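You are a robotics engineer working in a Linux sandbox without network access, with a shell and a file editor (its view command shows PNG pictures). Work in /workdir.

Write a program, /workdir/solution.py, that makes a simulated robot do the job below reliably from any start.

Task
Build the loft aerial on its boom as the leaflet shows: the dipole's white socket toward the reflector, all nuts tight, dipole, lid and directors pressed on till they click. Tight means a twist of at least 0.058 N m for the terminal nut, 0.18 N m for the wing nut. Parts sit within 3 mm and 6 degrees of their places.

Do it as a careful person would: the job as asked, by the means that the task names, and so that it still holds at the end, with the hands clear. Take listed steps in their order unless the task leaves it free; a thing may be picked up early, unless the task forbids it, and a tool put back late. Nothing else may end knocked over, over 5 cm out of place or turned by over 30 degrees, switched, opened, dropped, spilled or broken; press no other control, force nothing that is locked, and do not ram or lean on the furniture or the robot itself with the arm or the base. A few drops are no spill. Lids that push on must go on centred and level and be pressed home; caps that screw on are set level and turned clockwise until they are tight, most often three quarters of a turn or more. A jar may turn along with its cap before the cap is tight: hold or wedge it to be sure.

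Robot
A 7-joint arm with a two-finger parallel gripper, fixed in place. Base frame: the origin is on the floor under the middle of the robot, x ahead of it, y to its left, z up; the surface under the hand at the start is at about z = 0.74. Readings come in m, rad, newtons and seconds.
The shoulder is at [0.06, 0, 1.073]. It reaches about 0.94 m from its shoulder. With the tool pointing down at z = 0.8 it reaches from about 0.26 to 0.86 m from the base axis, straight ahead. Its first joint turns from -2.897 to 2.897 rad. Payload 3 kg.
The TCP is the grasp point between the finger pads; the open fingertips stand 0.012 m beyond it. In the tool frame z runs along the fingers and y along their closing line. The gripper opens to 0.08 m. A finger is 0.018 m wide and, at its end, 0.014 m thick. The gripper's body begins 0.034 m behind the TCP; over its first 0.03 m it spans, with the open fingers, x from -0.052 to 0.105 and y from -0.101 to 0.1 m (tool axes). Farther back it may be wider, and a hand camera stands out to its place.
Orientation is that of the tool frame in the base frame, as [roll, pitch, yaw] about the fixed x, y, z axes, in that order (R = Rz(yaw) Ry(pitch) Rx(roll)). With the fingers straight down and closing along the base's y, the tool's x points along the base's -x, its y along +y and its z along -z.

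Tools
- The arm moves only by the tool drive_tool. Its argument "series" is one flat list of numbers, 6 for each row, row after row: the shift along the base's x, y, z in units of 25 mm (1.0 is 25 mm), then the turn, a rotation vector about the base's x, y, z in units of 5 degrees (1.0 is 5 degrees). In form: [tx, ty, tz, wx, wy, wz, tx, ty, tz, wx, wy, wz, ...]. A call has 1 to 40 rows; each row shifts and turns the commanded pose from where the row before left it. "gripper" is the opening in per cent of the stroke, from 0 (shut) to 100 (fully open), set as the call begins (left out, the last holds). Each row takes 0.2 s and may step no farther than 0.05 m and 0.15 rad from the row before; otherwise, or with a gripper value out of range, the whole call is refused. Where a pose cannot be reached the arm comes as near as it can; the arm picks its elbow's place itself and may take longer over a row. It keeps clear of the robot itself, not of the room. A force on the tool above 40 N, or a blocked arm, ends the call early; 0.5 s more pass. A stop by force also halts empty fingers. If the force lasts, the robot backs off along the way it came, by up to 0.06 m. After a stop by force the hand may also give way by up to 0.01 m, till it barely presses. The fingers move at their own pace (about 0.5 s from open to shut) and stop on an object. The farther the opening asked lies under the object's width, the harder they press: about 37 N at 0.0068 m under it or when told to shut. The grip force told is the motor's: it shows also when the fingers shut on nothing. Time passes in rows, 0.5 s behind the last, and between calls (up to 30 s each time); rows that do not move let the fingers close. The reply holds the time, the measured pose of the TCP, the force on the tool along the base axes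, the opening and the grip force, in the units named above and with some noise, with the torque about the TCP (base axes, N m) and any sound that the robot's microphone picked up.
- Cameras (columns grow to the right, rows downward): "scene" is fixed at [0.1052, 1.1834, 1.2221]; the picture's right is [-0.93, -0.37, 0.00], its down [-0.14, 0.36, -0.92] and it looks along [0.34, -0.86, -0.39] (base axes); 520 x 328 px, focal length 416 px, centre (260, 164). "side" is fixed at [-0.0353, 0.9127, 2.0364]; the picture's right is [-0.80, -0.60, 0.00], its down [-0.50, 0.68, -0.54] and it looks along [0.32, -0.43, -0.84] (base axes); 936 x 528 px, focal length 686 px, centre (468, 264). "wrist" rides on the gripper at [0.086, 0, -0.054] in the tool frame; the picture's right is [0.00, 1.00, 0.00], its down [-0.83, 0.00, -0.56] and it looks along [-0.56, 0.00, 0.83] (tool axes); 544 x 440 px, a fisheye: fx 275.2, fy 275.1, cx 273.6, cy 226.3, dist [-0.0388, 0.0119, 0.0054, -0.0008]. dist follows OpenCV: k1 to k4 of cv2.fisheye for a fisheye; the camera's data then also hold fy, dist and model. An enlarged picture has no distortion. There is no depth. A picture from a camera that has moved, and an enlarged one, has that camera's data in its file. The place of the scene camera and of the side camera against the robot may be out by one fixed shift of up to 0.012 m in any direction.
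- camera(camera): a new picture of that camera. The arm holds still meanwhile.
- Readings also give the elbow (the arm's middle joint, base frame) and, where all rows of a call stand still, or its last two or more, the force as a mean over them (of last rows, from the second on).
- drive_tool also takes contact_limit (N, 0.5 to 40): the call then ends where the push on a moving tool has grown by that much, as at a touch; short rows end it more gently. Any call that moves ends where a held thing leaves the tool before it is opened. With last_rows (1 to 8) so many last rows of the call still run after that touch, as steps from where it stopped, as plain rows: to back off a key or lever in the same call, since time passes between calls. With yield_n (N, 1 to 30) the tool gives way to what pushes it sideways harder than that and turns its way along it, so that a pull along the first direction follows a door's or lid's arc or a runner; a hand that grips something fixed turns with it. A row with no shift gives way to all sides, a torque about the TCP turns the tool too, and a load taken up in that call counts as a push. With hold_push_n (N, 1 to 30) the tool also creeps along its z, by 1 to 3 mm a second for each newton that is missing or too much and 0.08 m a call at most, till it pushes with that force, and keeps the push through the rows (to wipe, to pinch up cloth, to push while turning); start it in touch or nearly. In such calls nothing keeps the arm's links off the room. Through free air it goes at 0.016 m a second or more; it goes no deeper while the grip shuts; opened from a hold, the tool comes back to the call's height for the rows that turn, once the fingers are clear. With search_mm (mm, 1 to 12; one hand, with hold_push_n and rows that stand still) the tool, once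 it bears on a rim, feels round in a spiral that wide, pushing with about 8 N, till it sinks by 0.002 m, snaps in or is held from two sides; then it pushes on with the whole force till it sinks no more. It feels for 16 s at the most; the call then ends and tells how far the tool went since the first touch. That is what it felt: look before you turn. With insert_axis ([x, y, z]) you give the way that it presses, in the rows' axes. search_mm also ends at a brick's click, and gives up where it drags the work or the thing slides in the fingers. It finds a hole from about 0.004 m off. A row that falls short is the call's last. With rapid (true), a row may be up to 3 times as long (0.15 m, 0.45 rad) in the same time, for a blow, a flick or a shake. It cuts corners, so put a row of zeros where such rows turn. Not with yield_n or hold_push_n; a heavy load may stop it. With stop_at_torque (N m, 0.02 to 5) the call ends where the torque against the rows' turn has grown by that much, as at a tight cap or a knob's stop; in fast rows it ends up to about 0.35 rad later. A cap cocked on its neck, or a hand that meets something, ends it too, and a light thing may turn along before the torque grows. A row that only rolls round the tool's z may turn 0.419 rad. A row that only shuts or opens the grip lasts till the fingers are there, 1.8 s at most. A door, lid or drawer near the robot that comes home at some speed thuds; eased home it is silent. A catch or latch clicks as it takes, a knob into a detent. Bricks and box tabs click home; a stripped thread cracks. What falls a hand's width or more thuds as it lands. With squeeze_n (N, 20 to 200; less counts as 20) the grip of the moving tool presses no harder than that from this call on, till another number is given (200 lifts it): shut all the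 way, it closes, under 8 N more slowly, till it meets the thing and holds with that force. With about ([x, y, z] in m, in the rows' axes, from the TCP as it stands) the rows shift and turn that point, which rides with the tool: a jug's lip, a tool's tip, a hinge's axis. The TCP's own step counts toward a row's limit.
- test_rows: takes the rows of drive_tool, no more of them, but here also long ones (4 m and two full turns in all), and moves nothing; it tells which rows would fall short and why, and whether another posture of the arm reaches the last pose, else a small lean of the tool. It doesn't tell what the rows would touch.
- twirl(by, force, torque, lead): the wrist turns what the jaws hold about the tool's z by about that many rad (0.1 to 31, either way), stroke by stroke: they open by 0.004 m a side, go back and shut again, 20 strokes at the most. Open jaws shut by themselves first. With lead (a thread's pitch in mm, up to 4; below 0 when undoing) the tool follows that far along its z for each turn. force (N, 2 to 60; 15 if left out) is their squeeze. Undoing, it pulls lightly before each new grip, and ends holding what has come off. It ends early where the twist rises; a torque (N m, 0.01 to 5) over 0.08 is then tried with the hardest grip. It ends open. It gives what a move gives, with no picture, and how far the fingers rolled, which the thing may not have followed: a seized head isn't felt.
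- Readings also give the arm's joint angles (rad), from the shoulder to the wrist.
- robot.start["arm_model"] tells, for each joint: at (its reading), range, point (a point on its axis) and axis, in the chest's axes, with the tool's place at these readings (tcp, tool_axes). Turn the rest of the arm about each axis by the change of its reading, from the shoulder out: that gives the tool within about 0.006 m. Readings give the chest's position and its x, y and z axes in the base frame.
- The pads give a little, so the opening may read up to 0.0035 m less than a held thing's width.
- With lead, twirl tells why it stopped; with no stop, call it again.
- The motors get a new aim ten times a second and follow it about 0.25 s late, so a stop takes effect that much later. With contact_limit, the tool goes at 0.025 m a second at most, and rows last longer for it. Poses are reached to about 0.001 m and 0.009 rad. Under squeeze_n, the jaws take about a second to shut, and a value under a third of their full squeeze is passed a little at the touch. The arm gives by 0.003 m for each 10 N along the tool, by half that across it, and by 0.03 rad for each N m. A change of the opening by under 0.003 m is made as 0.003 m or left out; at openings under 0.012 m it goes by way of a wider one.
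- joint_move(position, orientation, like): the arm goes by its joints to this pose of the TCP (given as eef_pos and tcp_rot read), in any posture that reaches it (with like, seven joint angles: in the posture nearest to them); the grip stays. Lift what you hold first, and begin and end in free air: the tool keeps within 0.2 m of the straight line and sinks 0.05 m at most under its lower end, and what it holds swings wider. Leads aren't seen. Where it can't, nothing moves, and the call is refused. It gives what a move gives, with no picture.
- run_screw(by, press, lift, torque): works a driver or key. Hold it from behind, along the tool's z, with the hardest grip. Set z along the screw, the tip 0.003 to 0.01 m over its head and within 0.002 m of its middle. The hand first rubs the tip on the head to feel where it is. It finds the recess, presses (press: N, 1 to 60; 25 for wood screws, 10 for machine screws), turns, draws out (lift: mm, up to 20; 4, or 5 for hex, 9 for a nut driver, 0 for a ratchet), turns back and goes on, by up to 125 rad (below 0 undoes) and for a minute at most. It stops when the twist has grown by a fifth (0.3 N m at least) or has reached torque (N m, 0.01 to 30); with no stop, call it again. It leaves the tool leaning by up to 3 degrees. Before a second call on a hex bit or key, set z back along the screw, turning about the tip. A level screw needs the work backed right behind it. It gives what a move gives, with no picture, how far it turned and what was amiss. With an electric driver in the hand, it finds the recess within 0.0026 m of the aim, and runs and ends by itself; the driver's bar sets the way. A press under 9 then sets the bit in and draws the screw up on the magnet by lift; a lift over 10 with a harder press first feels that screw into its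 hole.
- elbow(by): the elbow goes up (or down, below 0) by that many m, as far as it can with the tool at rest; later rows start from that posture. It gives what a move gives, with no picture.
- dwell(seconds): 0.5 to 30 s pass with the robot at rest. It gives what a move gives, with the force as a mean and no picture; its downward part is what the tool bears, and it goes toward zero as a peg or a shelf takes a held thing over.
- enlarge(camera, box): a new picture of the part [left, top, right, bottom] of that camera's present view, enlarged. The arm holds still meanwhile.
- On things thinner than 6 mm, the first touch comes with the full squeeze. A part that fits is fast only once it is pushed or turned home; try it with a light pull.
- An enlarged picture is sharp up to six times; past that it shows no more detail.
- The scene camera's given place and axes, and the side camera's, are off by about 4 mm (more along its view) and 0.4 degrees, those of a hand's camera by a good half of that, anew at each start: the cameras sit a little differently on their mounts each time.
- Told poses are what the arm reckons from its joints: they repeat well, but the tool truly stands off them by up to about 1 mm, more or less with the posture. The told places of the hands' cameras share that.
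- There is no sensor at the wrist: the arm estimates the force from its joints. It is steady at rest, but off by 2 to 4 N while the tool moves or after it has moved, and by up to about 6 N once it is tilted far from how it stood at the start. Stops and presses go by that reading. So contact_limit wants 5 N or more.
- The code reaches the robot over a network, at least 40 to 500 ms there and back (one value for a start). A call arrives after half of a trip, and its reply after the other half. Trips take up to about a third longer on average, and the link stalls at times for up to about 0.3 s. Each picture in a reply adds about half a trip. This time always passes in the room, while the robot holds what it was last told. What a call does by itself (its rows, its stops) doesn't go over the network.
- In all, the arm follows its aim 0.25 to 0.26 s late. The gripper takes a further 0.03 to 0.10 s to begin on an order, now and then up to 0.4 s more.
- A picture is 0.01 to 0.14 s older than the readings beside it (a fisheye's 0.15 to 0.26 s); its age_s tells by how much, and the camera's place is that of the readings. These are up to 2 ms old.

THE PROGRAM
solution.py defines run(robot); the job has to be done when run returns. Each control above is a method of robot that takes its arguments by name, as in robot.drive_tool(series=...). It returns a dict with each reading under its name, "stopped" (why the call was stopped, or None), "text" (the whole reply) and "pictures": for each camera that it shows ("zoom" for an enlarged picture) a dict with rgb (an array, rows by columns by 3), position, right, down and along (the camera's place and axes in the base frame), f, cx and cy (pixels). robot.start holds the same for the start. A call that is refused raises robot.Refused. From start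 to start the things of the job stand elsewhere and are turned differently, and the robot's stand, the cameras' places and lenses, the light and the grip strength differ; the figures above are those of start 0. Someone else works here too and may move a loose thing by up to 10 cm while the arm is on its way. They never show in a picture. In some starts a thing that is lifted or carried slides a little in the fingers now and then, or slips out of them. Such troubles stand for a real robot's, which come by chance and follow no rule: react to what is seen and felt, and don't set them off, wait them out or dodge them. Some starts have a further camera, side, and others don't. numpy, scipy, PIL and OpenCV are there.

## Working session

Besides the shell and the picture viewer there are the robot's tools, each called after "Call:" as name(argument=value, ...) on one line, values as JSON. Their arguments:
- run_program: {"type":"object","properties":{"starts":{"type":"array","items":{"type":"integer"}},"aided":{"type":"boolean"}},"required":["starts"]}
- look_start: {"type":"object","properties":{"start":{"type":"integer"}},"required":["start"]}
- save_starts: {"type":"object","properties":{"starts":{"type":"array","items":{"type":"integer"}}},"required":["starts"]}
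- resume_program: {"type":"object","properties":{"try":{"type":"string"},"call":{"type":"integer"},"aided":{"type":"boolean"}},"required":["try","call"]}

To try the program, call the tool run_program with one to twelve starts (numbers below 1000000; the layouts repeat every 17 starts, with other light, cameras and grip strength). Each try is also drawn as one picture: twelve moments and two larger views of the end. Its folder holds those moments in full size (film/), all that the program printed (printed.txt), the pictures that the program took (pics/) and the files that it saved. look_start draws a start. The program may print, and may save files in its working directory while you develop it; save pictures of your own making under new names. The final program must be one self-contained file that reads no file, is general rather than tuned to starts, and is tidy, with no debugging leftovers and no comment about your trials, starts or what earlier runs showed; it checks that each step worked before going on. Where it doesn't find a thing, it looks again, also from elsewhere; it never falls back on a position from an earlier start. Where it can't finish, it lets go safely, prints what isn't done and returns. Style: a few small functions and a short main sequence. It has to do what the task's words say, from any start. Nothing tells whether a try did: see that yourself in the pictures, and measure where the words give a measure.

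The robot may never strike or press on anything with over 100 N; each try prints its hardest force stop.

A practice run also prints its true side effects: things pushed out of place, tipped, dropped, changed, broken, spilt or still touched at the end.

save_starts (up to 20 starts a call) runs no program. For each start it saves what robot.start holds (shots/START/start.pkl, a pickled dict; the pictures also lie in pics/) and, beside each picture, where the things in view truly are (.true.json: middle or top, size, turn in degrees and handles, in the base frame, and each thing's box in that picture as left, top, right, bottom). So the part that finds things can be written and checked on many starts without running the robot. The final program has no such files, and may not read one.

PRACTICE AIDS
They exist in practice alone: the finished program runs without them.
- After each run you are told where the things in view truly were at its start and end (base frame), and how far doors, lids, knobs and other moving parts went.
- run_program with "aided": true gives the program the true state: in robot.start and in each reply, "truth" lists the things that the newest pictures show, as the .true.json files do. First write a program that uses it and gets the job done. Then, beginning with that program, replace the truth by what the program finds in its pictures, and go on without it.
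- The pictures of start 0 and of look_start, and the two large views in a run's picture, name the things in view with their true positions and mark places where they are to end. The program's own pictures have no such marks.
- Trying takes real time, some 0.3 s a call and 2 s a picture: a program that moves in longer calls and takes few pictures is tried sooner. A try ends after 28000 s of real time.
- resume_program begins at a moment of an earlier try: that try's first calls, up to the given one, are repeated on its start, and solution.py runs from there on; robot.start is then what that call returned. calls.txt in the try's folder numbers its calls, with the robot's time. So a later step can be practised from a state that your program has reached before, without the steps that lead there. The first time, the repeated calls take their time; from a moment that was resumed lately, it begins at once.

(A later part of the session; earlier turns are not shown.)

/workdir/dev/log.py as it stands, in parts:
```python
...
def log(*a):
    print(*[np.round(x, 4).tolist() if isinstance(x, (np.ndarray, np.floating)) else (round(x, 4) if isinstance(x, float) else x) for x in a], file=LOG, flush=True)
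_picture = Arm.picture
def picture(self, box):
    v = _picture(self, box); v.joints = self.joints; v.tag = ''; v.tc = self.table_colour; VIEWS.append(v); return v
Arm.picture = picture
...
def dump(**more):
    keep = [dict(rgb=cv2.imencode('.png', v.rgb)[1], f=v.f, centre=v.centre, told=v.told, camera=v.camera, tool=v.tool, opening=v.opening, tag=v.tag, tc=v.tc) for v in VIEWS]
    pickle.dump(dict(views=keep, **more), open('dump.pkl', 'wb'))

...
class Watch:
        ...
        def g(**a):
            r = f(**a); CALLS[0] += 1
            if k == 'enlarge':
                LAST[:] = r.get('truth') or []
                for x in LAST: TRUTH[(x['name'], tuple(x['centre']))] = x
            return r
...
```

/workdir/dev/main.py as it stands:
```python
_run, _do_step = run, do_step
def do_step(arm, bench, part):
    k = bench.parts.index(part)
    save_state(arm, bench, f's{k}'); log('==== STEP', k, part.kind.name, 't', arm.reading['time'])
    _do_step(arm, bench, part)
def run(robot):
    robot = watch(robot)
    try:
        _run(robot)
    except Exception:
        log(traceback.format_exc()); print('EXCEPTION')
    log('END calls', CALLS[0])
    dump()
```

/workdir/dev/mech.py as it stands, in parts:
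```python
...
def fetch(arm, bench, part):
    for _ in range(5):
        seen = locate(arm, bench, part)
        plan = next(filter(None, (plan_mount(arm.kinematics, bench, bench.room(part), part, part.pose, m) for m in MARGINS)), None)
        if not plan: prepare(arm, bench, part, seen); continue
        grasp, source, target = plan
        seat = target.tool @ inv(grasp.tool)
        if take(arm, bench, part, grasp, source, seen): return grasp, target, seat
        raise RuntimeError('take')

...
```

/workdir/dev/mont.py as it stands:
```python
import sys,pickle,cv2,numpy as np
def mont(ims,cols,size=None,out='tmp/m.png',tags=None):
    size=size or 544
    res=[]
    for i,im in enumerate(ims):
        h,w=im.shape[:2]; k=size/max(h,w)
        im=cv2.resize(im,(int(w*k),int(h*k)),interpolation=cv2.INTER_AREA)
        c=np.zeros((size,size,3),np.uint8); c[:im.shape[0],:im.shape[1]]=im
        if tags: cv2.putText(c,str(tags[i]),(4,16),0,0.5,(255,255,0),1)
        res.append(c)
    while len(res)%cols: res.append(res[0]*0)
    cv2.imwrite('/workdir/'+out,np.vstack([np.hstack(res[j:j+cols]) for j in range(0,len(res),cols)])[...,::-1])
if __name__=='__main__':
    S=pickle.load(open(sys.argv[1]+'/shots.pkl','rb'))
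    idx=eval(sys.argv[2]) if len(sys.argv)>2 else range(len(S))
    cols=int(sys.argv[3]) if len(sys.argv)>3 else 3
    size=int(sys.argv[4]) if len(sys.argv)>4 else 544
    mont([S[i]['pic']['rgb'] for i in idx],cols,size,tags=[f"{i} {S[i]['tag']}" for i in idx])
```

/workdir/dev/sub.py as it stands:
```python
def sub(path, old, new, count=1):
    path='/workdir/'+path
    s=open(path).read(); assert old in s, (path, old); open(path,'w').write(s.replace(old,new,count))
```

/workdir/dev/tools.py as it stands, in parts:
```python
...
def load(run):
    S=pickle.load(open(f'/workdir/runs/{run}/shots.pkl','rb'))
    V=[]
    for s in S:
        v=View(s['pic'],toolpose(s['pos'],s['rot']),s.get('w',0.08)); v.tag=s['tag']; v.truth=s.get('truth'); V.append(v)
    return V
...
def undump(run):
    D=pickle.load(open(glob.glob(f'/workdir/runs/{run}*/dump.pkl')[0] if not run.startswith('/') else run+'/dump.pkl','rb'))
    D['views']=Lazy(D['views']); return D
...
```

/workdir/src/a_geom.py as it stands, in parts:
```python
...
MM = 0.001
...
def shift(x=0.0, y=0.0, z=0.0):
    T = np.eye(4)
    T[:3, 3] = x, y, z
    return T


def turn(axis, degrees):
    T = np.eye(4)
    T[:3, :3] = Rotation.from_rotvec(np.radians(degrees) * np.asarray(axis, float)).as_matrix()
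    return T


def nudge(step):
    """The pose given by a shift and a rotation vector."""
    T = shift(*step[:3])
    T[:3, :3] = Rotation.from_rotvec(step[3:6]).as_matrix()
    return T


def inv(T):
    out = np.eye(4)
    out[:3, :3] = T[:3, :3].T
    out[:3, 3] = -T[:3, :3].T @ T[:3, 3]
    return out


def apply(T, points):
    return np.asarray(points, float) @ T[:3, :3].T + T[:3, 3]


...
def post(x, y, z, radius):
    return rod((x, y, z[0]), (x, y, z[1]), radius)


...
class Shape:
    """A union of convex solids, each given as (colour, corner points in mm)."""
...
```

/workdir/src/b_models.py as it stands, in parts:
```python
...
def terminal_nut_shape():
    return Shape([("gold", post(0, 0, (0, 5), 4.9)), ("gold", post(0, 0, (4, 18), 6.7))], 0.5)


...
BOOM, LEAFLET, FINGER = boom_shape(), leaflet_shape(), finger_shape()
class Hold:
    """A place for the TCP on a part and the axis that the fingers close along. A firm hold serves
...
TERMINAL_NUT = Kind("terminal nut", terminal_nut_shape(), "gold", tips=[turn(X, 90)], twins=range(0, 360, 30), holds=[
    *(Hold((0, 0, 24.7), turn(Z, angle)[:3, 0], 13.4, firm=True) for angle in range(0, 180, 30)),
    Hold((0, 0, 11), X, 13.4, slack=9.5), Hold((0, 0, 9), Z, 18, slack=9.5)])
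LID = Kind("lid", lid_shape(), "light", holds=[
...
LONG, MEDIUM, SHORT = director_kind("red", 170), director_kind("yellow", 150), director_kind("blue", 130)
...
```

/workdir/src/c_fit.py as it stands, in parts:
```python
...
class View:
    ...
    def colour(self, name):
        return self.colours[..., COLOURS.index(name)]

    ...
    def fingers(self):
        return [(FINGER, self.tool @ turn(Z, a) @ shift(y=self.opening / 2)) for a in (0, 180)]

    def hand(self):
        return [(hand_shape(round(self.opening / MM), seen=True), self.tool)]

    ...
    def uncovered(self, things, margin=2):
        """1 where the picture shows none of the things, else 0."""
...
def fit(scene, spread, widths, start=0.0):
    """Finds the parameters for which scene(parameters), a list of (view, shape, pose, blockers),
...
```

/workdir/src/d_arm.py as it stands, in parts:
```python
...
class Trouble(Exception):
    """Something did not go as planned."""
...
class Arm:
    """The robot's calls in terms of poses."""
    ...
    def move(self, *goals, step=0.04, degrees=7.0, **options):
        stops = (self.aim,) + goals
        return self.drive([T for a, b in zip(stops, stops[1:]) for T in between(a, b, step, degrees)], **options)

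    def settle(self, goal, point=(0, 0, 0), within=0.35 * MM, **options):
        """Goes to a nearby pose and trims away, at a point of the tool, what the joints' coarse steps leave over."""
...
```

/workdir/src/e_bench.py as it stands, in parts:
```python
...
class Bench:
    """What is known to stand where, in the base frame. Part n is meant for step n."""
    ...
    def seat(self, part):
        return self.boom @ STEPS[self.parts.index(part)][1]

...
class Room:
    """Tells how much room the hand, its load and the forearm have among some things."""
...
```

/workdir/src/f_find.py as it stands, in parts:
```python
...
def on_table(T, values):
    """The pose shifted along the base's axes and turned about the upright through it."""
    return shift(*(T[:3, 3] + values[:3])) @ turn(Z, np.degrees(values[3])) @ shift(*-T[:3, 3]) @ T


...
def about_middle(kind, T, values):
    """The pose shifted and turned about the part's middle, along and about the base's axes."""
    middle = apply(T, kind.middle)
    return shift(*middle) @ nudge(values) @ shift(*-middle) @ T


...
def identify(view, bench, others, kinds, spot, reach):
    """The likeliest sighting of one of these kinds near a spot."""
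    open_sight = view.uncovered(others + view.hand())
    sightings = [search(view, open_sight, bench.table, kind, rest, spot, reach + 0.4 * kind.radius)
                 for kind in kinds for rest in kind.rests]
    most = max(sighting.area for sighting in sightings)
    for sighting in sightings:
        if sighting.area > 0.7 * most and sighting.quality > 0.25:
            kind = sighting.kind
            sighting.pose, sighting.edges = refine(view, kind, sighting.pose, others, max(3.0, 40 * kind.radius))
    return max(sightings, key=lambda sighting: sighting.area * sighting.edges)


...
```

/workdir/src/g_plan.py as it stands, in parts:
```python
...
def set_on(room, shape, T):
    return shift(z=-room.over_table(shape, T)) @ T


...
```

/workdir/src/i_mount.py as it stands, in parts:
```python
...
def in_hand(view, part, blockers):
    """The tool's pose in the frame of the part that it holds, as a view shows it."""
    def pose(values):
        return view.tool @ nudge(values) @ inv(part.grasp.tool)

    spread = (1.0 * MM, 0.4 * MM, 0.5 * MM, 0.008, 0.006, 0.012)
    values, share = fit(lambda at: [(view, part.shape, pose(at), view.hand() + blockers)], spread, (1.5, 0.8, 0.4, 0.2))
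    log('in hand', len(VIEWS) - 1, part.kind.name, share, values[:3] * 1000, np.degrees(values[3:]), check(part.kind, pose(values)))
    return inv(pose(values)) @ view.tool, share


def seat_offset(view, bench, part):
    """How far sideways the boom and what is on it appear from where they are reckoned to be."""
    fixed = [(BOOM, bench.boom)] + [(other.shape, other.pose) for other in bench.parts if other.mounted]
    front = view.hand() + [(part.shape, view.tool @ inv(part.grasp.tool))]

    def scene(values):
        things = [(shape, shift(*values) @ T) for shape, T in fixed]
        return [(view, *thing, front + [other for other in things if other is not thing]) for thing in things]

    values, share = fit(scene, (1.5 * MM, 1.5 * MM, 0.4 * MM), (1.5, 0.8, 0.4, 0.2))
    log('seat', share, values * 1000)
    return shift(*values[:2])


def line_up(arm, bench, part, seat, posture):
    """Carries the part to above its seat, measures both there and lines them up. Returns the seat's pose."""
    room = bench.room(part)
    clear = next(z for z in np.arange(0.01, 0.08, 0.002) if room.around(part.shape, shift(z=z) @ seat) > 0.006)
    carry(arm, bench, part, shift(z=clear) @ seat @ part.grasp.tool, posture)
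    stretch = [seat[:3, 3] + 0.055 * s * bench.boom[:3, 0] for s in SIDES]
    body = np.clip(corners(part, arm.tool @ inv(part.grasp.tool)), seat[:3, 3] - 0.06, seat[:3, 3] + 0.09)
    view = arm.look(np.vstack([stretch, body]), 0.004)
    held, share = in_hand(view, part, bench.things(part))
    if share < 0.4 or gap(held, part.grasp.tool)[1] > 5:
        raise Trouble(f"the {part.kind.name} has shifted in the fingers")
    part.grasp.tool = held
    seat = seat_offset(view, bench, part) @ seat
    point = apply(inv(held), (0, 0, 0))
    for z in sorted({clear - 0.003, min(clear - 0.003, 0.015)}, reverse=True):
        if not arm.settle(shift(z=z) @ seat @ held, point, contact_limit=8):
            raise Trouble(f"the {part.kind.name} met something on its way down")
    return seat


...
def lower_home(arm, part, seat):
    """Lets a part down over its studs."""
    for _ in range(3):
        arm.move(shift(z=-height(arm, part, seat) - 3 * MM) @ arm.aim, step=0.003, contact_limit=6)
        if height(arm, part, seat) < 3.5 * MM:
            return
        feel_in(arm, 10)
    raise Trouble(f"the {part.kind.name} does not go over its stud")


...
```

View /workdir/tmp/m.png

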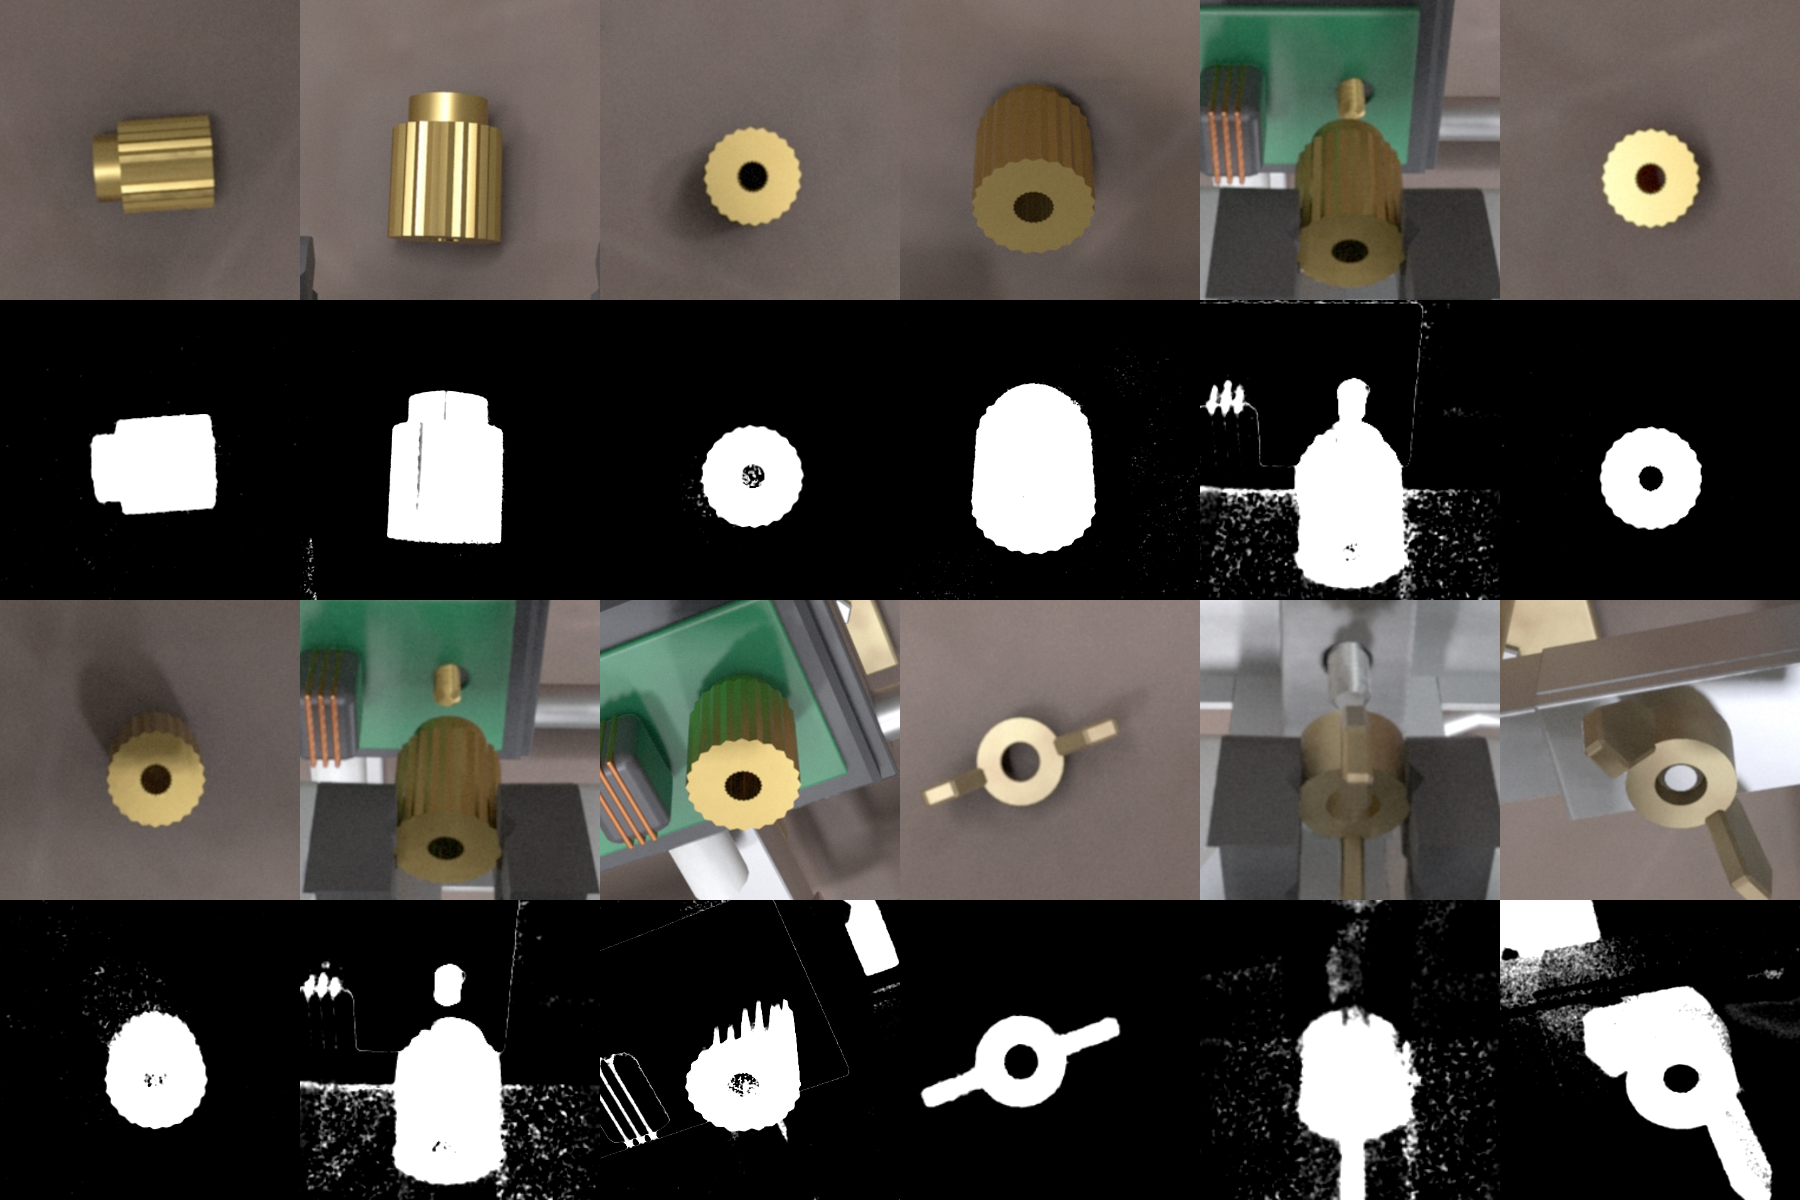

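```bash
cd /workdir; cat > /tmp/d.py <<'E'
exec(open('/workdir/dev/tools.py').read())
D=undump('026'); V=D['views']; S=pickle.load(open('runs/026_start222/state_s0.pkl','rb')); boom0=S['boom']
views=V[1:7]; fingers=V[7:9]
for zs in (0.00015,0.001,0.003):
    def scene(values):
        for view in views + fingers:
            view.camera = view.told @ nudge(values[4:])
        boom = on_table(boom0, values)
        return ([(view, BOOM, boom, view.fingers()) for view in views]
                + [(view, FINGER, T, []) for view in fingers for _, T in view.fingers()])
    spread = (0.01, 0.01, zs, 0.02) + (0.004,) * 3 + (0.005,) * 3
    values, _ = fit(lambda values: scene(values)[:len(views)], spread, (5, 3, 1.5, 0.7))
    values, share = fit(scene, spread, (1.5, 0.7, 0.3, 0.15, 0.1), values)
    print(zs,share,values*1000,boom0[2,3])
    C=nudge(values[4:]); boom=on_table(boom0,values); out=[]
    for i in (27,37,41,104,116,126,132,138,123,139):
        v=V[i]; v.camera=v.told@C
        b=Bench(boom); k={27:0,37:1,41:2,104:7,116:9,126:11,132:12,138:13,123:11,139:14}[i]
        fixed=[(BOOM,boom)]+[(p.shape,b.seat(p)) for p in b.parts[:k]]
        def sc(values):
            things=[(s,shift(*values)@T) for s,T in fixed]
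            return [(v,*t,v.hand()+[o for o in things if o is not t]) for t in things]
        val,sh=fit(sc,(1.5*MM,)*3,(1.5,0.8,0.4,0.2))
        out.append(np.r_[v.tool[:3,:2].T@val,val[2]]*1000)
    print(np.array(out).round(1).T)
E
python3 /tmp/d.py
```

```text
0.00015 0.870600414078675 [ 0.0046  0.0011 -0.0584  0.0004 -2.4372  3.5783 -4.9147  0.8849 -3.5015 -5.7376] 0.8203306247898248
[[-0.2  0.5 -0.4 -0.   0.5  0.8  0.5  0.7  0.5  0.6]
 [ 1.6  0.5  0.9  0.3  0.3  0.5  0.3  0.8  0.6  0.6]
 [-0.1  1.5  0.2  1.2  1.7  2.2  1.5  1.4  1.6  1.6]]
0.001 0.8751941998964268 [ 0.0151  0.0261 -0.3729 -0.0015 -2.4415  3.6097 -4.9192  1.2333 -3.4672 -5.7447] 0.8203306247898248
[[-0.2  0.6 -0.3 -0.   0.5  0.8  0.6  0.7  0.6  0.7]
 [ 1.6  0.5  0.9  0.3  0.3  0.5  0.3  0.8  0.5  0.6]
 [ 0.2  1.8  0.4  1.4  2.   2.4  1.8  1.7  1.9  1.9]]
0.003 0.8752265078954181 [ 0.0158  0.0269 -0.4083  0.0024 -2.4409  3.6117 -4.9184  1.2677 -3.4711 -5.7416] 0.8203306247898248
[[-0.2  0.6 -0.3 -0.   0.5  0.8  0.6  0.7  0.6  0.7]
 [ 1.6  0.5  0.9  0.3  0.3  0.5  0.3  0.8  0.5  0.6]
 [ 0.2  1.8  0.4  1.5  2.1  2.5  1.9  1.7  1.9  1.9]]
```

```bash
cd /workdir; cat > /tmp/d2.py <<'E'
exec(open('/workdir/dev/tools.py').read())
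D=undump('026'); V=D['views']; S=pickle.load(open('runs/026_start222/state_s4.pkl','rb')); b=Bench(S['boom'])
def mk(r,rc,hc,h,hole):
    return Shape([("gold", post(0, 0, (0, hc+1), rc)), ("gold", post(0, 0, (hc, h), r))]+[("hole",post(0,0,(h-0.1,h+0.05),hole))]*(hole>0), 0.5)
P={}
for i in (47,50,51,76,77,52,54,55,57,59,62):
    v=V[i]; g=cv2.GaussianBlur(v.colour('gold')*v.uncovered(v.hand()),(0,0),12); h,w=g.shape; yy,xx=np.mgrid[:h,:w]; g=g*np.exp(-((yy-h/2)**2+(xx-w/2)**2)/2/(w/3)**2)
    r,c=np.unravel_index(g.argmax(),g.shape); d=v.camera[:3,:3]@np.r_[(np.array([c,r])-v.centre)/v.f,1]; spot=v.eye+d*(0.7474-v.eye[2])/d[2]
    f=identify(v,b,[],(TERMINAL_NUT,),spot,0.004); P[i]=f.pose
for par in ((6.7,4.9,4,18,0),(7.0,5,4,18,0),(7.2,5.1,4,18,0),(7.0,5,4,18,2.2),(7.15,5.1,3.8,18.2,2.2),(7.3,5.2,3.8,18.3,2.2)):
    sh=mk(*par); out=[]
    for i,T in P.items():
        v=V[i]; T=set_on(Room(b.table,[(BOOM,b.boom)]),sh,T)
        val,s=fit(lambda at:[(v,sh,about_middle(TERMINAL_NUT,T,at),v.hand())],(3*MM,3*MM,1*MM,1e-4,1e-4,0.1),np.geomspace(1.5,0.35,4))
        out.append(f'{s:.2f}/{val[2]*1000:.1f}')
    print(par,*out)
E
python3 /tmp/d2.py
```

```text
(6.7, 4.9, 4, 18, 0) 0.45/0.2 0.59/0.4 0.71/1.1 0.52/0.3 0.84/2.0 0.49/0.1 0.64/0.6 0.66/0.5 0.45/0.1 0.44/0.3 0.92/2.3
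(7.0, 5, 4, 18, 0) 0.82/1.0 0.68/0.6 0.86/0.9 0.83/1.0 0.85/0.9 0.55/0.5 1.00/0.6 0.76/0.3 0.58/0.2 1.00/0.7 1.00/1.6
(7.2, 5.1, 4, 18, 0) 0.83/0.8 0.88/0.8 0.88/0.6 0.86/0.8 0.83/0.1 0.99/0.7 1.00/0.2 0.82/-0.1 1.00/0.7 1.00/0.4 1.00/0.9
(7.0, 5, 4, 18, 2.2) 0.82/1.0 0.69/0.7 0.88/0.9 0.83/1.0 0.85/0.9 0.76/0.7 1.00/0.6 0.76/0.3 0.73/0.7 1.00/0.7 1.00/1.7
(7.15, 5.1, 3.8, 18.2, 2.2) 0.87/0.8 0.89/0.7 0.89/0.3 0.87/0.7 0.84/0.2 0.99/0.7 1.00/0.3 0.81/-0.2 1.00/0.8 1.00/0.5 1.00/0.9
(7.3, 5.2, 3.8, 18.3, 2.2) 0.87/0.6 0.89/0.5 0.89/-0.2 0.87/0.5 0.84/-0.4 1.00/0.5 1.00/-0.1 0.84/-0.7 1.00/0.6 1.00/0.1 1.00/0.2
```

```bash
cd /workdir; cat > /tmp/d.py <<'E'
exec(open('/workdir/dev/tools.py').read())
for s in ('s1','s5'):
    S=pickle.load(open(f'runs/026_start222/state_{s}.pkl','rb')); tb=S['boom']@shift(z=-0.08)
    for k in (11,12,13): T=inv(tb)@S['parts'][k][0]; print(s,k,apply(T,SHORT.middle),T[:3,2],T[:3,0])
E
python3 /tmp/d.py; sed -n '/PREP blue director hold 2 twist 0 margin 0.0025/,/locate 23/p' runs/026*/log.txt | cut -c1-170 | tail -16
```

```text
s1 11 [ 0.5665 -0.1594  0.0144] [-0.  0.  1.] [-0.2444  0.9697 -0.    ]
s1 12 [ 0.6392 -0.0031  0.0099] [-0.284   0.9588 -0.    ] [ 0.  0. -1.]
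s1 13 [ 0.675  -0.175   0.0144] [0. 0. 1.] [-0.0716  0.9974  0.    ]
s5 11 [ 0.5655 -0.1584  0.0144] [-0.  0.  1.] [-0.2428  0.9701 -0.    ]
s5 12 [ 0.6396 -0.0014  0.0099] [-0.2901  0.957  -0.    ] [ 0. -0. -1.]
s5 13 [ 0.6778 -0.1719  0.0099] [-0.0431  0.9991  0.    ] [ 0.  0. -1.]
   > 213.5 drive_tool {'series': 40} p [0.4412, 0.124, 0.8392] F [0.9, 2.2, -1.3] Tz 0.16 w 0.0237 31.8  
   > 218.6 drive_tool {'series': 22} p [0.5264, 0.014, 0.9208] F [0.6, 4.5, 0.6] Tz 0.1 w 0.0237 31.7  
SWING [-1.0089, -0.0152, 1.0048, -0.0, 0.0058, 0.0213, -0.0026]
   > 221.2 joint_move {} p [0.5264, 0.014, 0.9199] F [0.8, 1.8, 1.4] Tz 0.06 w 0.0237 32.4  
   > 222.7 drive_tool {'series': 4} p [0.5264, 0.0141, 0.7941] F [0.8, 1.9, 1.8] Tz 0.14 w 0.0237 32.3  
   > 224.8 drive_tool {'series': 2, 'contact_limit': 8} p [0.5252, 0.0144, 0.762] F [1.1, 2.9, 1.0] Tz 0.09 w 0.0237 31.9  
   > 225.9 drive_tool {'series': 2, 'contact_limit': 6} p [0.5258, 0.0143, 0.7595] F [-0.4, 2.8, 2.5] Tz 0.02 w 0.0237 31.7  
down [-0.2526, 0.2945, 0.4645]
   > 227.6 drive_tool {'series': 4, 'gripper': 38.5} p [0.5258, 0.0143, 0.7596] F [-0.6, 2.9, 2.8] Tz 0.02 w 0.0306 0.0  
   > 230.1 drive_tool {'series': 2, 'contact_limit': 12} p [0.5121, -0.0007, 0.7947] F [0.6, 3.5, 0.4] Tz 0.12 w 0.0306 0.0  
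   > 238.9 drive_tool {'series': 40} p [0.4526, 0.5536, 0.9251] F [-0.8, 2.2, -1.8] Tz 0.09 w 0.0306 0.1  
   > 244.2 drive_tool {'series': 23} p [0.1214, 0.7825, 0.9971] F [1.3, 1.1, -1.7] Tz 0.28 w 0.0306 0.0  
SWING [-0.2797, 0.1985, 0.4343, -0.0336, -0.4845, 0.1346, 0.2396]
   > 245.7 joint_move {} p [0.122, 0.7833, 0.9969] F [-0.1, 1.2, 0.1] Tz 0.28 w 0.0306 0.1  
   > 246.6 drive_tool {'series': 1} p [0.1218, 0.7832, 0.9983] F [0.6, 2.0, -0.3] Tz 0.24 w 0.0306 0.0  
locate 23 reflector as reflector True q 0.8833000063896179 sight 0.9988999962806702 edges 0.6979 moved 1.3263 up 1.0 [true d [0.8, -0.6, 0.3] tilt 0 yaw 136.0 vs 136.6]
```

```bash
cd /workdir; python3 - <<'E'
exec(open('dev/sub.py').read())
sub('src/b_models.py','''    return Shape([("gold", post(0, 0, (0, 5), 4.9)), ("gold", post(0, 0, (4, 18), 6.7))], 0.5)''',
'''    return Shape([("gold", post(0, 0, (0, 5), 5.1)), ("gold", post(0, 0, (3.8, 18.2), 7.1)),
                  ("hole", post(0, 0, (18.1, 18.25), 2.2))], 0.5)''')
sub('src/b_models.py','turn(Z, angle)[:3, 0], 13.4, firm=True)','turn(Z, angle)[:3, 0], 14, firm=True)')
sub('src/b_models.py','Hold((0, 0, 11), X, 13.4, slack=9.5)','Hold((0, 0, 11), X, 14, slack=9.5)')
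sub('src/f_find.py','key=lambda sighting: sighting.area * sighting.edges)','key=lambda sighting: (sighting.sure, sighting.area * sighting.edges))')
sub('src/f_find.py','''    most = max(sighting.area for sighting in sightings)
''','''    most = max(sighting.area * (sighting.in_sight > 0.5) for sighting in sightings)
''')
sub('src/i_mount.py','''    point = apply(inv(held), (0, 0, 0))
    for z in sorted({clear - 0.003, min(clear - 0.003, 0.015)}, reverse=True):
        if not arm.settle(shift(z=z) @ seat @ held, point, contact_limit=8):
            raise Trouble(f"the {part.kind.name} met something on its way down")
    return seat
''','''    for z in sorted({clear - 0.003, min(clear - 0.003, 0.015)}, reverse=True):
        if not arm.settle(shift(z=z) @ seat @ held, inv(held)[:3, 3], contact_limit=8):
            break
    return seat
''')
sub('src/i_mount.py','''    for _ in range(3):
        arm.move(shift(z=-height''','''    for _ in range(5):
        arm.move(shift(z=-height''')
sub('src/i_mount.py','spread = (1.0 * MM, 0.4 * MM, 0.5 * MM, 0.008, 0.006, 0.012)','spread = (1.0 * MM, 0.4 * MM, 0.8 * MM, 0.008, 0.01, 0.012)')
sub('src/i_mount.py','fit(scene, (1.5 * MM, 1.5 * MM, 0.4 * MM)','fit(scene, (1.0 * MM, 1.0 * MM, 0.8 * MM)')
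sub('src/i_mount.py',"log('seat', share, values * 1000)","log('seat', share, values @ view.tool[:3, :3] * 1000)")
sub('dev/log.py',"np.round(x, 4).tolist() if isinstance(x, (np.ndarray, np.floating))","np.round(np.asarray(x, float), 4).tolist() if isinstance(x, (np.ndarray, np.floating))")
sub('dev/log.py',"rgb=cv2.imencode('.png', v.rgb)[1]","rgb=cv2.imencode('.png', v.rgb, [cv2.IMWRITE_PNG_COMPRESSION, 1])[1]")
sub('dev/log.py',"VIEWS.append(v); return v","VIEWS.append(Kept(v)); return v")
sub('dev/log.py',"_picture = Arm.picture\n","""class Kept:
    def __init__(s, v): s.__dict__.update({k: getattr(v, k) for k in ('rgb', 'f', 'centre', 'told', 'camera', 'tool', 'opening', 'tag', 'tc')})
_picture = Arm.picture
""")
E
dev/build.sh dev/log.py dev/main.py
```

```text
1681 solution.py
```

Call:
run_program(starts=[204,206,207,208,209,210], aided=true)

```text
start 204: the program ran to its end; ended at 437 s after 209 calls; force stops 1, the hardest at 40 N; side effects: none; picture: runs/027_start204/film.png
truly, at the start (base frame, m): matching board middle [0.544, 0.032, 0.747], turned -45.0 degrees; reflector screen middle [0.462, 0.713, 0.785], turned -107.0 degrees; long director middle [0.391, -0.052, 0.75], turned -16.0 degrees; long director middle [0.733, 0.018, 0.75], turned -90.0 degrees; medium director middle [0.249, -0.042, 0.75], turned 173.0 degrees; medium director middle [0.459, -0.124, 0.754], turned 1.0 degrees; short director middle [0.302, -0.142, 0.754], turned -3.0 degrees; short director middle [0.607, -0.085, 0.754], turned -7.0 degrees; short director middle [0.317, 0.117, 0.75], turned 36.0 degrees; folded dipole middle [0.399, 0.481, 0.758], turned -28.0 degrees; terminal nut middle [0.5, 0.134, 0.747], turned 5.0 degrees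; terminal nut middle [0.459, 0.262, 0.747], turned 123.0 degrees; junction lid middle [0.312, 0.272, 0.755], turned -29.0 degrees; wing nut middle [0.534, 0.407, 0.747], turned -113.0 degrees; aerial leaflet middle [0.687, 0.34, 0.873], turned -95.0 degrees
truly, at the end (base frame, m): matching board middle [0.544, 0.032, 0.747], turned -45.0 degrees; reflector screen middle [0.42, 0.479, 0.825], turned -90.0 degrees; long director middle [0.382, -0.169, 0.75], turned 6.0 degrees; long director middle [0.733, 0.018, 0.75], turned -90.0 degrees; medium director middle [0.249, -0.042, 0.75], turned 173.0 degrees; medium director middle [0.459, -0.124, 0.754], turned 1.0 degrees; short director middle [0.302, -0.142, 0.754], turned -3.0 degrees; short director middle [0.607, -0.085, 0.754], turned -7.0 degrees; short director middle [0.315, 0.117, 0.75], turned 41.0 degrees; folded dipole middle [0.286, 0.629, 0.758], turned -28.0 degrees; terminal nut middle [0.5, 0.134, 0.747], turned 5.0 degrees; junction lid middle [0.312, 0.272, 0.755], turned -29.0 degrees; wing nut middle [0.248, 0.403, 0.747], turned -120.0 degrees
Starting again: the grip on the wing nut missed.
EXCEPTION

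start 206: the program ran to its end; ended at 1175 s after 517 calls; force stops 0; side effects: none; picture: runs/027_start206/film.png
truly, at the start (base frame, m): matching board middle [0.417, 0.592, 0.747], turned -106.0 degrees; reflector screen middle [-0.066, 0.815, 0.785], turned 142.0 degrees; long director middle [0.293, 0.369, 0.75], turned -114.0 degrees; long director middle [0.632, 0.354, 0.75], turned 51.0 degrees; medium director middle [0.477, 0.302, 0.75], turned -40.0 degrees; medium director middle [0.633, 0.241, 0.754], turned 48.0 degrees; short director middle [0.534, 0.179, 0.75], turned -124.0 degrees; short director middle [0.645, 0.289, 0.754], turned 45.0 degrees; short director middle [0.781, 0.498, 0.75], turned 86.0 degrees; folded dipole middle [0.149, 0.757, 0.758], turned 138.0 degrees; terminal nut middle [0.403, 0.477, 0.747], turned -133.0 degrees; terminal nut middle [0.455, 0.45, 0.747], turned 93.0 degrees; junction lid middle [0.284, 0.696, 0.755], turned 132.0 degrees; wing nut middle [0.153, 0.411, 0.747], turned 161.0 degrees
truly, at the end (base frame, m): matching board middle [0.236, 0.57, 0.843], turned -46.0 degrees; reflector screen middle [0.171, 0.635, 0.825], turned -45.0 degrees; long director middle [0.293, 0.369, 0.75], turned -114.0 degrees; long director middle [0.632, 0.354, 0.75], turned 51.0 degrees; medium director middle [0.536, 0.08, 0.75], turned 60.0 degrees; medium director middle [0.633, 0.241, 0.754], turned 48.0 degrees; short director middle [0.534, 0.179, 0.75], turned -124.0 degrees; short director middle [0.645, 0.289, 0.754], turned 45.0 degrees; short director middle [0.407, 0.21, 0.75], turned 171.0 degrees; folded dipole middle [0.232, 0.574, 0.826], turned -45.0 degrees; terminal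 nut middle [0.449, 0.532, 0.747], turned -133.0 degrees; terminal nut middle [0.223, 0.556, 0.847], turned 47.0 degrees; junction lid middle [-0.03, 0.618, 0.755], turned 94.0 degrees; wing nut middle [0.18, 0.626, 0.832], turned -94.0 degrees; aerial leaflet middle [0.539, 0.72, 0.873], turned -34.0 degrees
Starting again: the fingers were stopped short of the terminal nut.
Starting again: the fingers were stopped short of the terminal nut.
Starting again: the fingers were stopped short of the terminal nut.
Starting again: the fingers were stopped short of the terminal nut.
Starting again: the fingers were stopped short of the terminal nut.
Starting again: the fingers were stopped short of the terminal nut.
Starting again: the fingers were stopped short of the terminal nut.
Starting again: the fingers were stopped short of the terminal nut.
Starting again: the fingers were stopped short of the terminal nut.
Starting again: the fingers were stopped short of the terminal nut.
Starting again: the fingers were stopped short of the terminal nut.
Stopped: the terminal nut could not be mounted. Not mounted: terminal nut, lid, red director, red director, yellow director, yellow director, blue director, blue director, blue director.

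start 207: the program ran to its end; ended at 160 s after 85 calls; force stops 0; side effects: none; picture: runs/027_start207/film.png
truly, at the start (base frame, m): matching board middle [0.37, 0.529, 0.747], turned 139.0 degrees; reflector screen middle [0.081, 0.827, 0.785], turned -63.0 degrees; long director middle [0.624, 0.08, 0.75], turned -135.0 degrees; long director middle [0.722, 0.407, 0.75], turned -5.0 degrees; medium director middle [0.454, 0.193, 0.75], turned -41.0 degrees; medium director middle [0.709, 0.246, 0.75], turned -141.0 degrees; short director middle [0.264, 0.304, 0.75], turned -83.0 degrees; short director middle [0.494, 0.408, 0.75], turned -108.0 degrees; short director middle [0.597, -0.012, 0.75], turned -147.0 degrees; folded dipole middle [0.079, 0.606, 0.758], turned -61.0 degrees; terminal nut middle [0.127, 0.458, 0.747], turned -92.0 degrees; terminal nut middle [0.531, 0.053, 0.747], turned 140.0 degrees; junction lid middle [0.214, 0.403, 0.755], turned 146.0 degrees; wing nut middle [0.35, 0.63, 0.747], turned -87.0 degrees
truly, at the end (base frame, m): matching board middle [0.423, 0.492, 0.747], turned 117.0 degrees; reflector screen middle [0.081, 0.827, 0.785], turned -63.0 degrees; long director middle [0.624, 0.08, 0.75], turned -135.0 degrees; long director middle [0.722, 0.407, 0.75], turned -5.0 degrees; medium director middle [0.454, 0.193, 0.75], turned -41.0 degrees; medium director middle [0.709, 0.246, 0.75], turned -141.0 degrees; short director middle [0.264, 0.304, 0.75], turned -83.0 degrees; short director middle [0.494, 0.408, 0.75], turned -108.0 degrees; short director middle [0.597, -0.012, 0.75], turned -147.0 degrees; folded dipole middle [0.079, 0.606, 0.758], turned -61.0 degrees; terminal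 nut middle [0.127, 0.458, 0.747], turned -92.0 degrees; terminal nut middle [0.531, 0.053, 0.747], turned 140.0 degrees; junction lid middle [0.214, 0.403, 0.755], turned 146.0 degrees; wing nut middle [0.35, 0.63, 0.747], turned -87.0 degrees; aerial leaflet middle [0.528, 0.653, 0.873], turned -48.0 degrees
Starting again: the matching board is not where it was.
EXCEPTION

start 208: the program ran to its end; ended at 360 s after 209 calls; force stops 1, the hardest at 40 N; side effects: none; picture: runs/027_start208/film.png
truly, at the start (base frame, m): matching board middle [0.407, 0.51, 0.747], turned -69.0 degrees; reflector screen middle [-0.04, 0.802, 0.785], turned 144.0 degrees; long director middle [0.596, 0.267, 0.754], turned 69.0 degrees; long director middle [0.471, 0.132, 0.75], turned -135.0 degrees; medium director middle [0.315, 0.267, 0.75], turned 37.0 degrees; medium director middle [0.567, 0.174, 0.75], turned 50.0 degrees; short director middle [0.43, 0.328, 0.754], turned 77.0 degrees; short director middle [0.677, 0.495, 0.75], turned -153.0 degrees; short director middle [0.351, 0.544, 0.75], turned 132.0 degrees; folded dipole middle [0.267, 0.691, 0.758], turned -125.0 degrees; terminal nut middle [0.202, 0.382, 0.747], turned -176.0 degrees; terminal nut middle [0.25, 0.527, 0.747], turned 94.0 degrees; junction lid middle [0.282, 0.411, 0.755], turned -154.0 degrees; wing nut middle [0.021, 0.587, 0.747], turned -161.0 degrees
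truly, at the end (base frame, m): matching board middle [0.407, 0.51, 0.747], turned -69.0 degrees; reflector screen middle [0.135, 0.671, 0.825], turned -45.0 degrees; long director middle [0.596, 0.267, 0.754], turned 69.0 degrees; long director middle [0.471, 0.132, 0.75], turned -135.0 degrees; medium director middle [0.315, 0.267, 0.75], turned 37.0 degrees; medium director middle [0.567, 0.174, 0.75], turned 50.0 degrees; short director middle [0.43, 0.328, 0.754], turned 77.0 degrees; short director middle [0.677, 0.495, 0.75], turned -153.0 degrees; short director middle [0.655, 0.187, 0.75], turned 72.0 degrees; folded dipole middle [0.585, 0.401, 0.758], turned -125.0 degrees; terminal nut middle [0.202, 0.382, 0.747], turned -176.0 degrees; terminal nut middle [0.157, 0.409, 0.747], turned 77.0 degrees; junction lid middle [0.282, 0.411, 0.755], turned -154.0 degrees; wing nut middle [0.019, 0.619, 0.747], turned -34.0 degrees; fuse carton middle [-0.283, 0.87, 0.751], turned -42.0 degrees; capacitor carton middle [-0.228, 0.921, 0.755], turned -42.0 degrees
Starting again: the grip on the wing nut missed.
Starting again: the terminal nut is not where it was.
Starting again: the hand cannot get at the wing nut.
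Starting again: the hand cannot get at the wing nut.
Starting again: the hand cannot get at the wing nut.
Starting again: the hand cannot get at the wing nut.
Starting again: the hand cannot get at the wing nut.
Starting again: the hand cannot get at the wing nut.
Starting again: the hand cannot get at the wing nut.
Starting again: the hand cannot get at the wing nut.
Starting again: the hand cannot get at the wing nut.
Starting again: the hand cannot get at the wing nut.
Starting again: the hand cannot get at the wing nut.
Starting again: the hand cannot get at the wing nut.
Stopped: the wing nut could not be mounted. Not mounted: wing nut, dipole, matching board, terminal nut, terminal nut, lid, red director, red director, yellow director, yellow director, blue director, blue director, blue director.

start 209: the program ran to its end; ended at 651 s after 282 calls; force stops 0; side effects: none; picture: runs/027_start209/film.png
truly, at the start (base frame, m): matching board middle [0.331, 0.56, 0.747], turned -15.0 degrees; reflector screen middle [-0.025, 0.671, 0.785], turned 47.0 degrees; long director middle [0.571, 0.115, 0.75], turned 55.0 degrees; long director middle [0.746, 0.324, 0.75], turned 178.0 degrees; medium director middle [0.485, 0.066, 0.754], turned 51.0 degrees; medium director middle [0.621, 0.247, 0.754], turned 29.0 degrees; short director middle [0.468, 0.24, 0.75], turned -44.0 degrees; short director middle [0.622, 0.413, 0.75], turned -26.0 degrees; short director middle [0.367, 0.304, 0.75], turned -74.0 degrees; folded dipole middle [0.174, 0.778, 0.758], turned -61.0 degrees; terminal nut middle [0.258, 0.338, 0.747], turned 103.0 degrees; terminal nut middle [0.372, 0.463, 0.747], turned -131.0 degrees; junction lid middle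 [0.315, 0.424, 0.755], turned -125.0 degrees; wing nut middle [0.109, 0.539, 0.747], turned 69.0 degrees
truly, at the end (base frame, m): matching board middle [0.351, 0.207, 0.747], turned 49.0 degrees; reflector screen middle [0.171, 0.635, 0.825], turned -45.0 degrees; long director middle [0.571, 0.115, 0.75], turned 55.0 degrees; long director middle [0.746, 0.324, 0.75], turned 178.0 degrees; medium director middle [0.485, 0.066, 0.754], turned 51.0 degrees; medium director middle [0.621, 0.247, 0.754], turned 29.0 degrees; short director middle [0.468, 0.24, 0.75], turned -44.0 degrees; short director middle [0.622, 0.413, 0.75], turned -26.0 degrees; short director middle [0.367, 0.304, 0.75], turned -74.0 degrees; folded dipole middle [0.068, 0.773, 0.758], turned -100.0 degrees; terminal nut middle [0.258, 0.338, 0.747], turned 103.0 degrees; terminal nut middle [0.372, 0.463, 0.747], turned -131.0 degrees; junction lid middle [0.223, 0.388, 0.755], turned 18.0 degrees; wing nut middle [0.137, 0.48, 0.747], turned 47.0 degrees; aerial leaflet middle [0.506, 0.674, 0.873], turned -45.0 degrees
Starting again: something is in the way of the lid.
Starting again: the fingers were stopped short of the wing nut.
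Starting again: the fingers were stopped short of the wing nut.
Starting again: the wing nut is not where it was.
Starting again: the wing nut is not where it was.
Starting again: the wing nut is not where it was.
Starting again: the fingers were stopped short of the wing nut.
Starting again: the wing nut is not where it was.
Starting again: the fingers were stopped short of the wing nut.
Starting again: the fingers were stopped short of the wing nut.
Starting again: the fingers were stopped short of the wing nut.
Starting again: the fingers were stopped short of the wing nut.
Starting again: the wing nut is not where it was.
Stopped: the wing nut could not be mounted. Not mounted: wing nut, dipole, matching board, terminal nut, terminal nut, lid, red director, red director, yellow director, yellow director, blue director, blue director, blue director.

start 210: the program ran to its end; ended at 2169 s after 839 calls; force stops 0; side effects: none; picture: runs/027_start210/film.png
truly, at the start (base frame, m): matching board middle [0.415, 0.031, 0.747], turned -98.0 degrees; reflector screen middle [0.648, 0.53, 0.785], turned -98.0 degrees; long director middle [0.649, 0.047, 0.75], turned 31.0 degrees; long director middle [0.628, -0.316, 0.75], turned 1.0 degrees; medium director middle [0.399, -0.368, 0.75], turned 178.0 degrees; medium director middle [0.516, -0.321, 0.75], turned -3.0 degrees; short director middle [0.459, -0.331, 0.754], turned -2.0 degrees; short director middle [0.783, -0.221, 0.75], turned -124.0 degrees; short director middle [0.407, -0.175, 0.75], turned 176.0 degrees; folded dipole middle [0.644, 0.267, 0.758], turned 27.0 degrees; terminal nut middle [0.48, -0.125, 0.747], turned 120.0 degrees; terminal nut middle [0.651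, -0.127, 0.747], turned -93.0 degrees; junction lid middle [0.429, 0.13, 0.755], turned 138.0 degrees; wing nut middle [0.474, 0.382, 0.747], turned 58.0 degrees
truly, at the end (base frame, m): matching board middle [0.571, 0.184, 0.843], turned -90.0 degrees; reflector screen middle [0.57, 0.278, 0.825], turned -90.0 degrees; long director middle [0.57, 0.125, 0.823], turned -90.0 degrees; long director middle [0.57, 0.075, 0.823], turned 90.0 degrees; medium director middle [0.57, -0.025, 0.823], turned 90.0 degrees; medium director middle [0.57, 0.025, 0.823], turned 90.0 degrees; short director middle [0.57, -0.075, 0.823], turned 90.0 degrees; short director middle [0.57, -0.175, 0.823], turned -90.0 degrees; short director middle [0.57, -0.125, 0.823], turned 89.0 degrees; folded dipole middle [0.57, 0.192, 0.826], turned -90.0 degrees; terminal nut middle [0.589, 0.185, 0.847], turned 36.0 degrees; terminal nut middle [0.551, 0.185, 0.847], turned 153.0 degrees; junction lid middle [0.57, 0.185, 0.847], turned 90.0 degrees; wing nut middle [0.57, 0.265, 0.832], turned 44.0 degrees
Starting again: the hand was stopped on its way.
The aerial is built.
```

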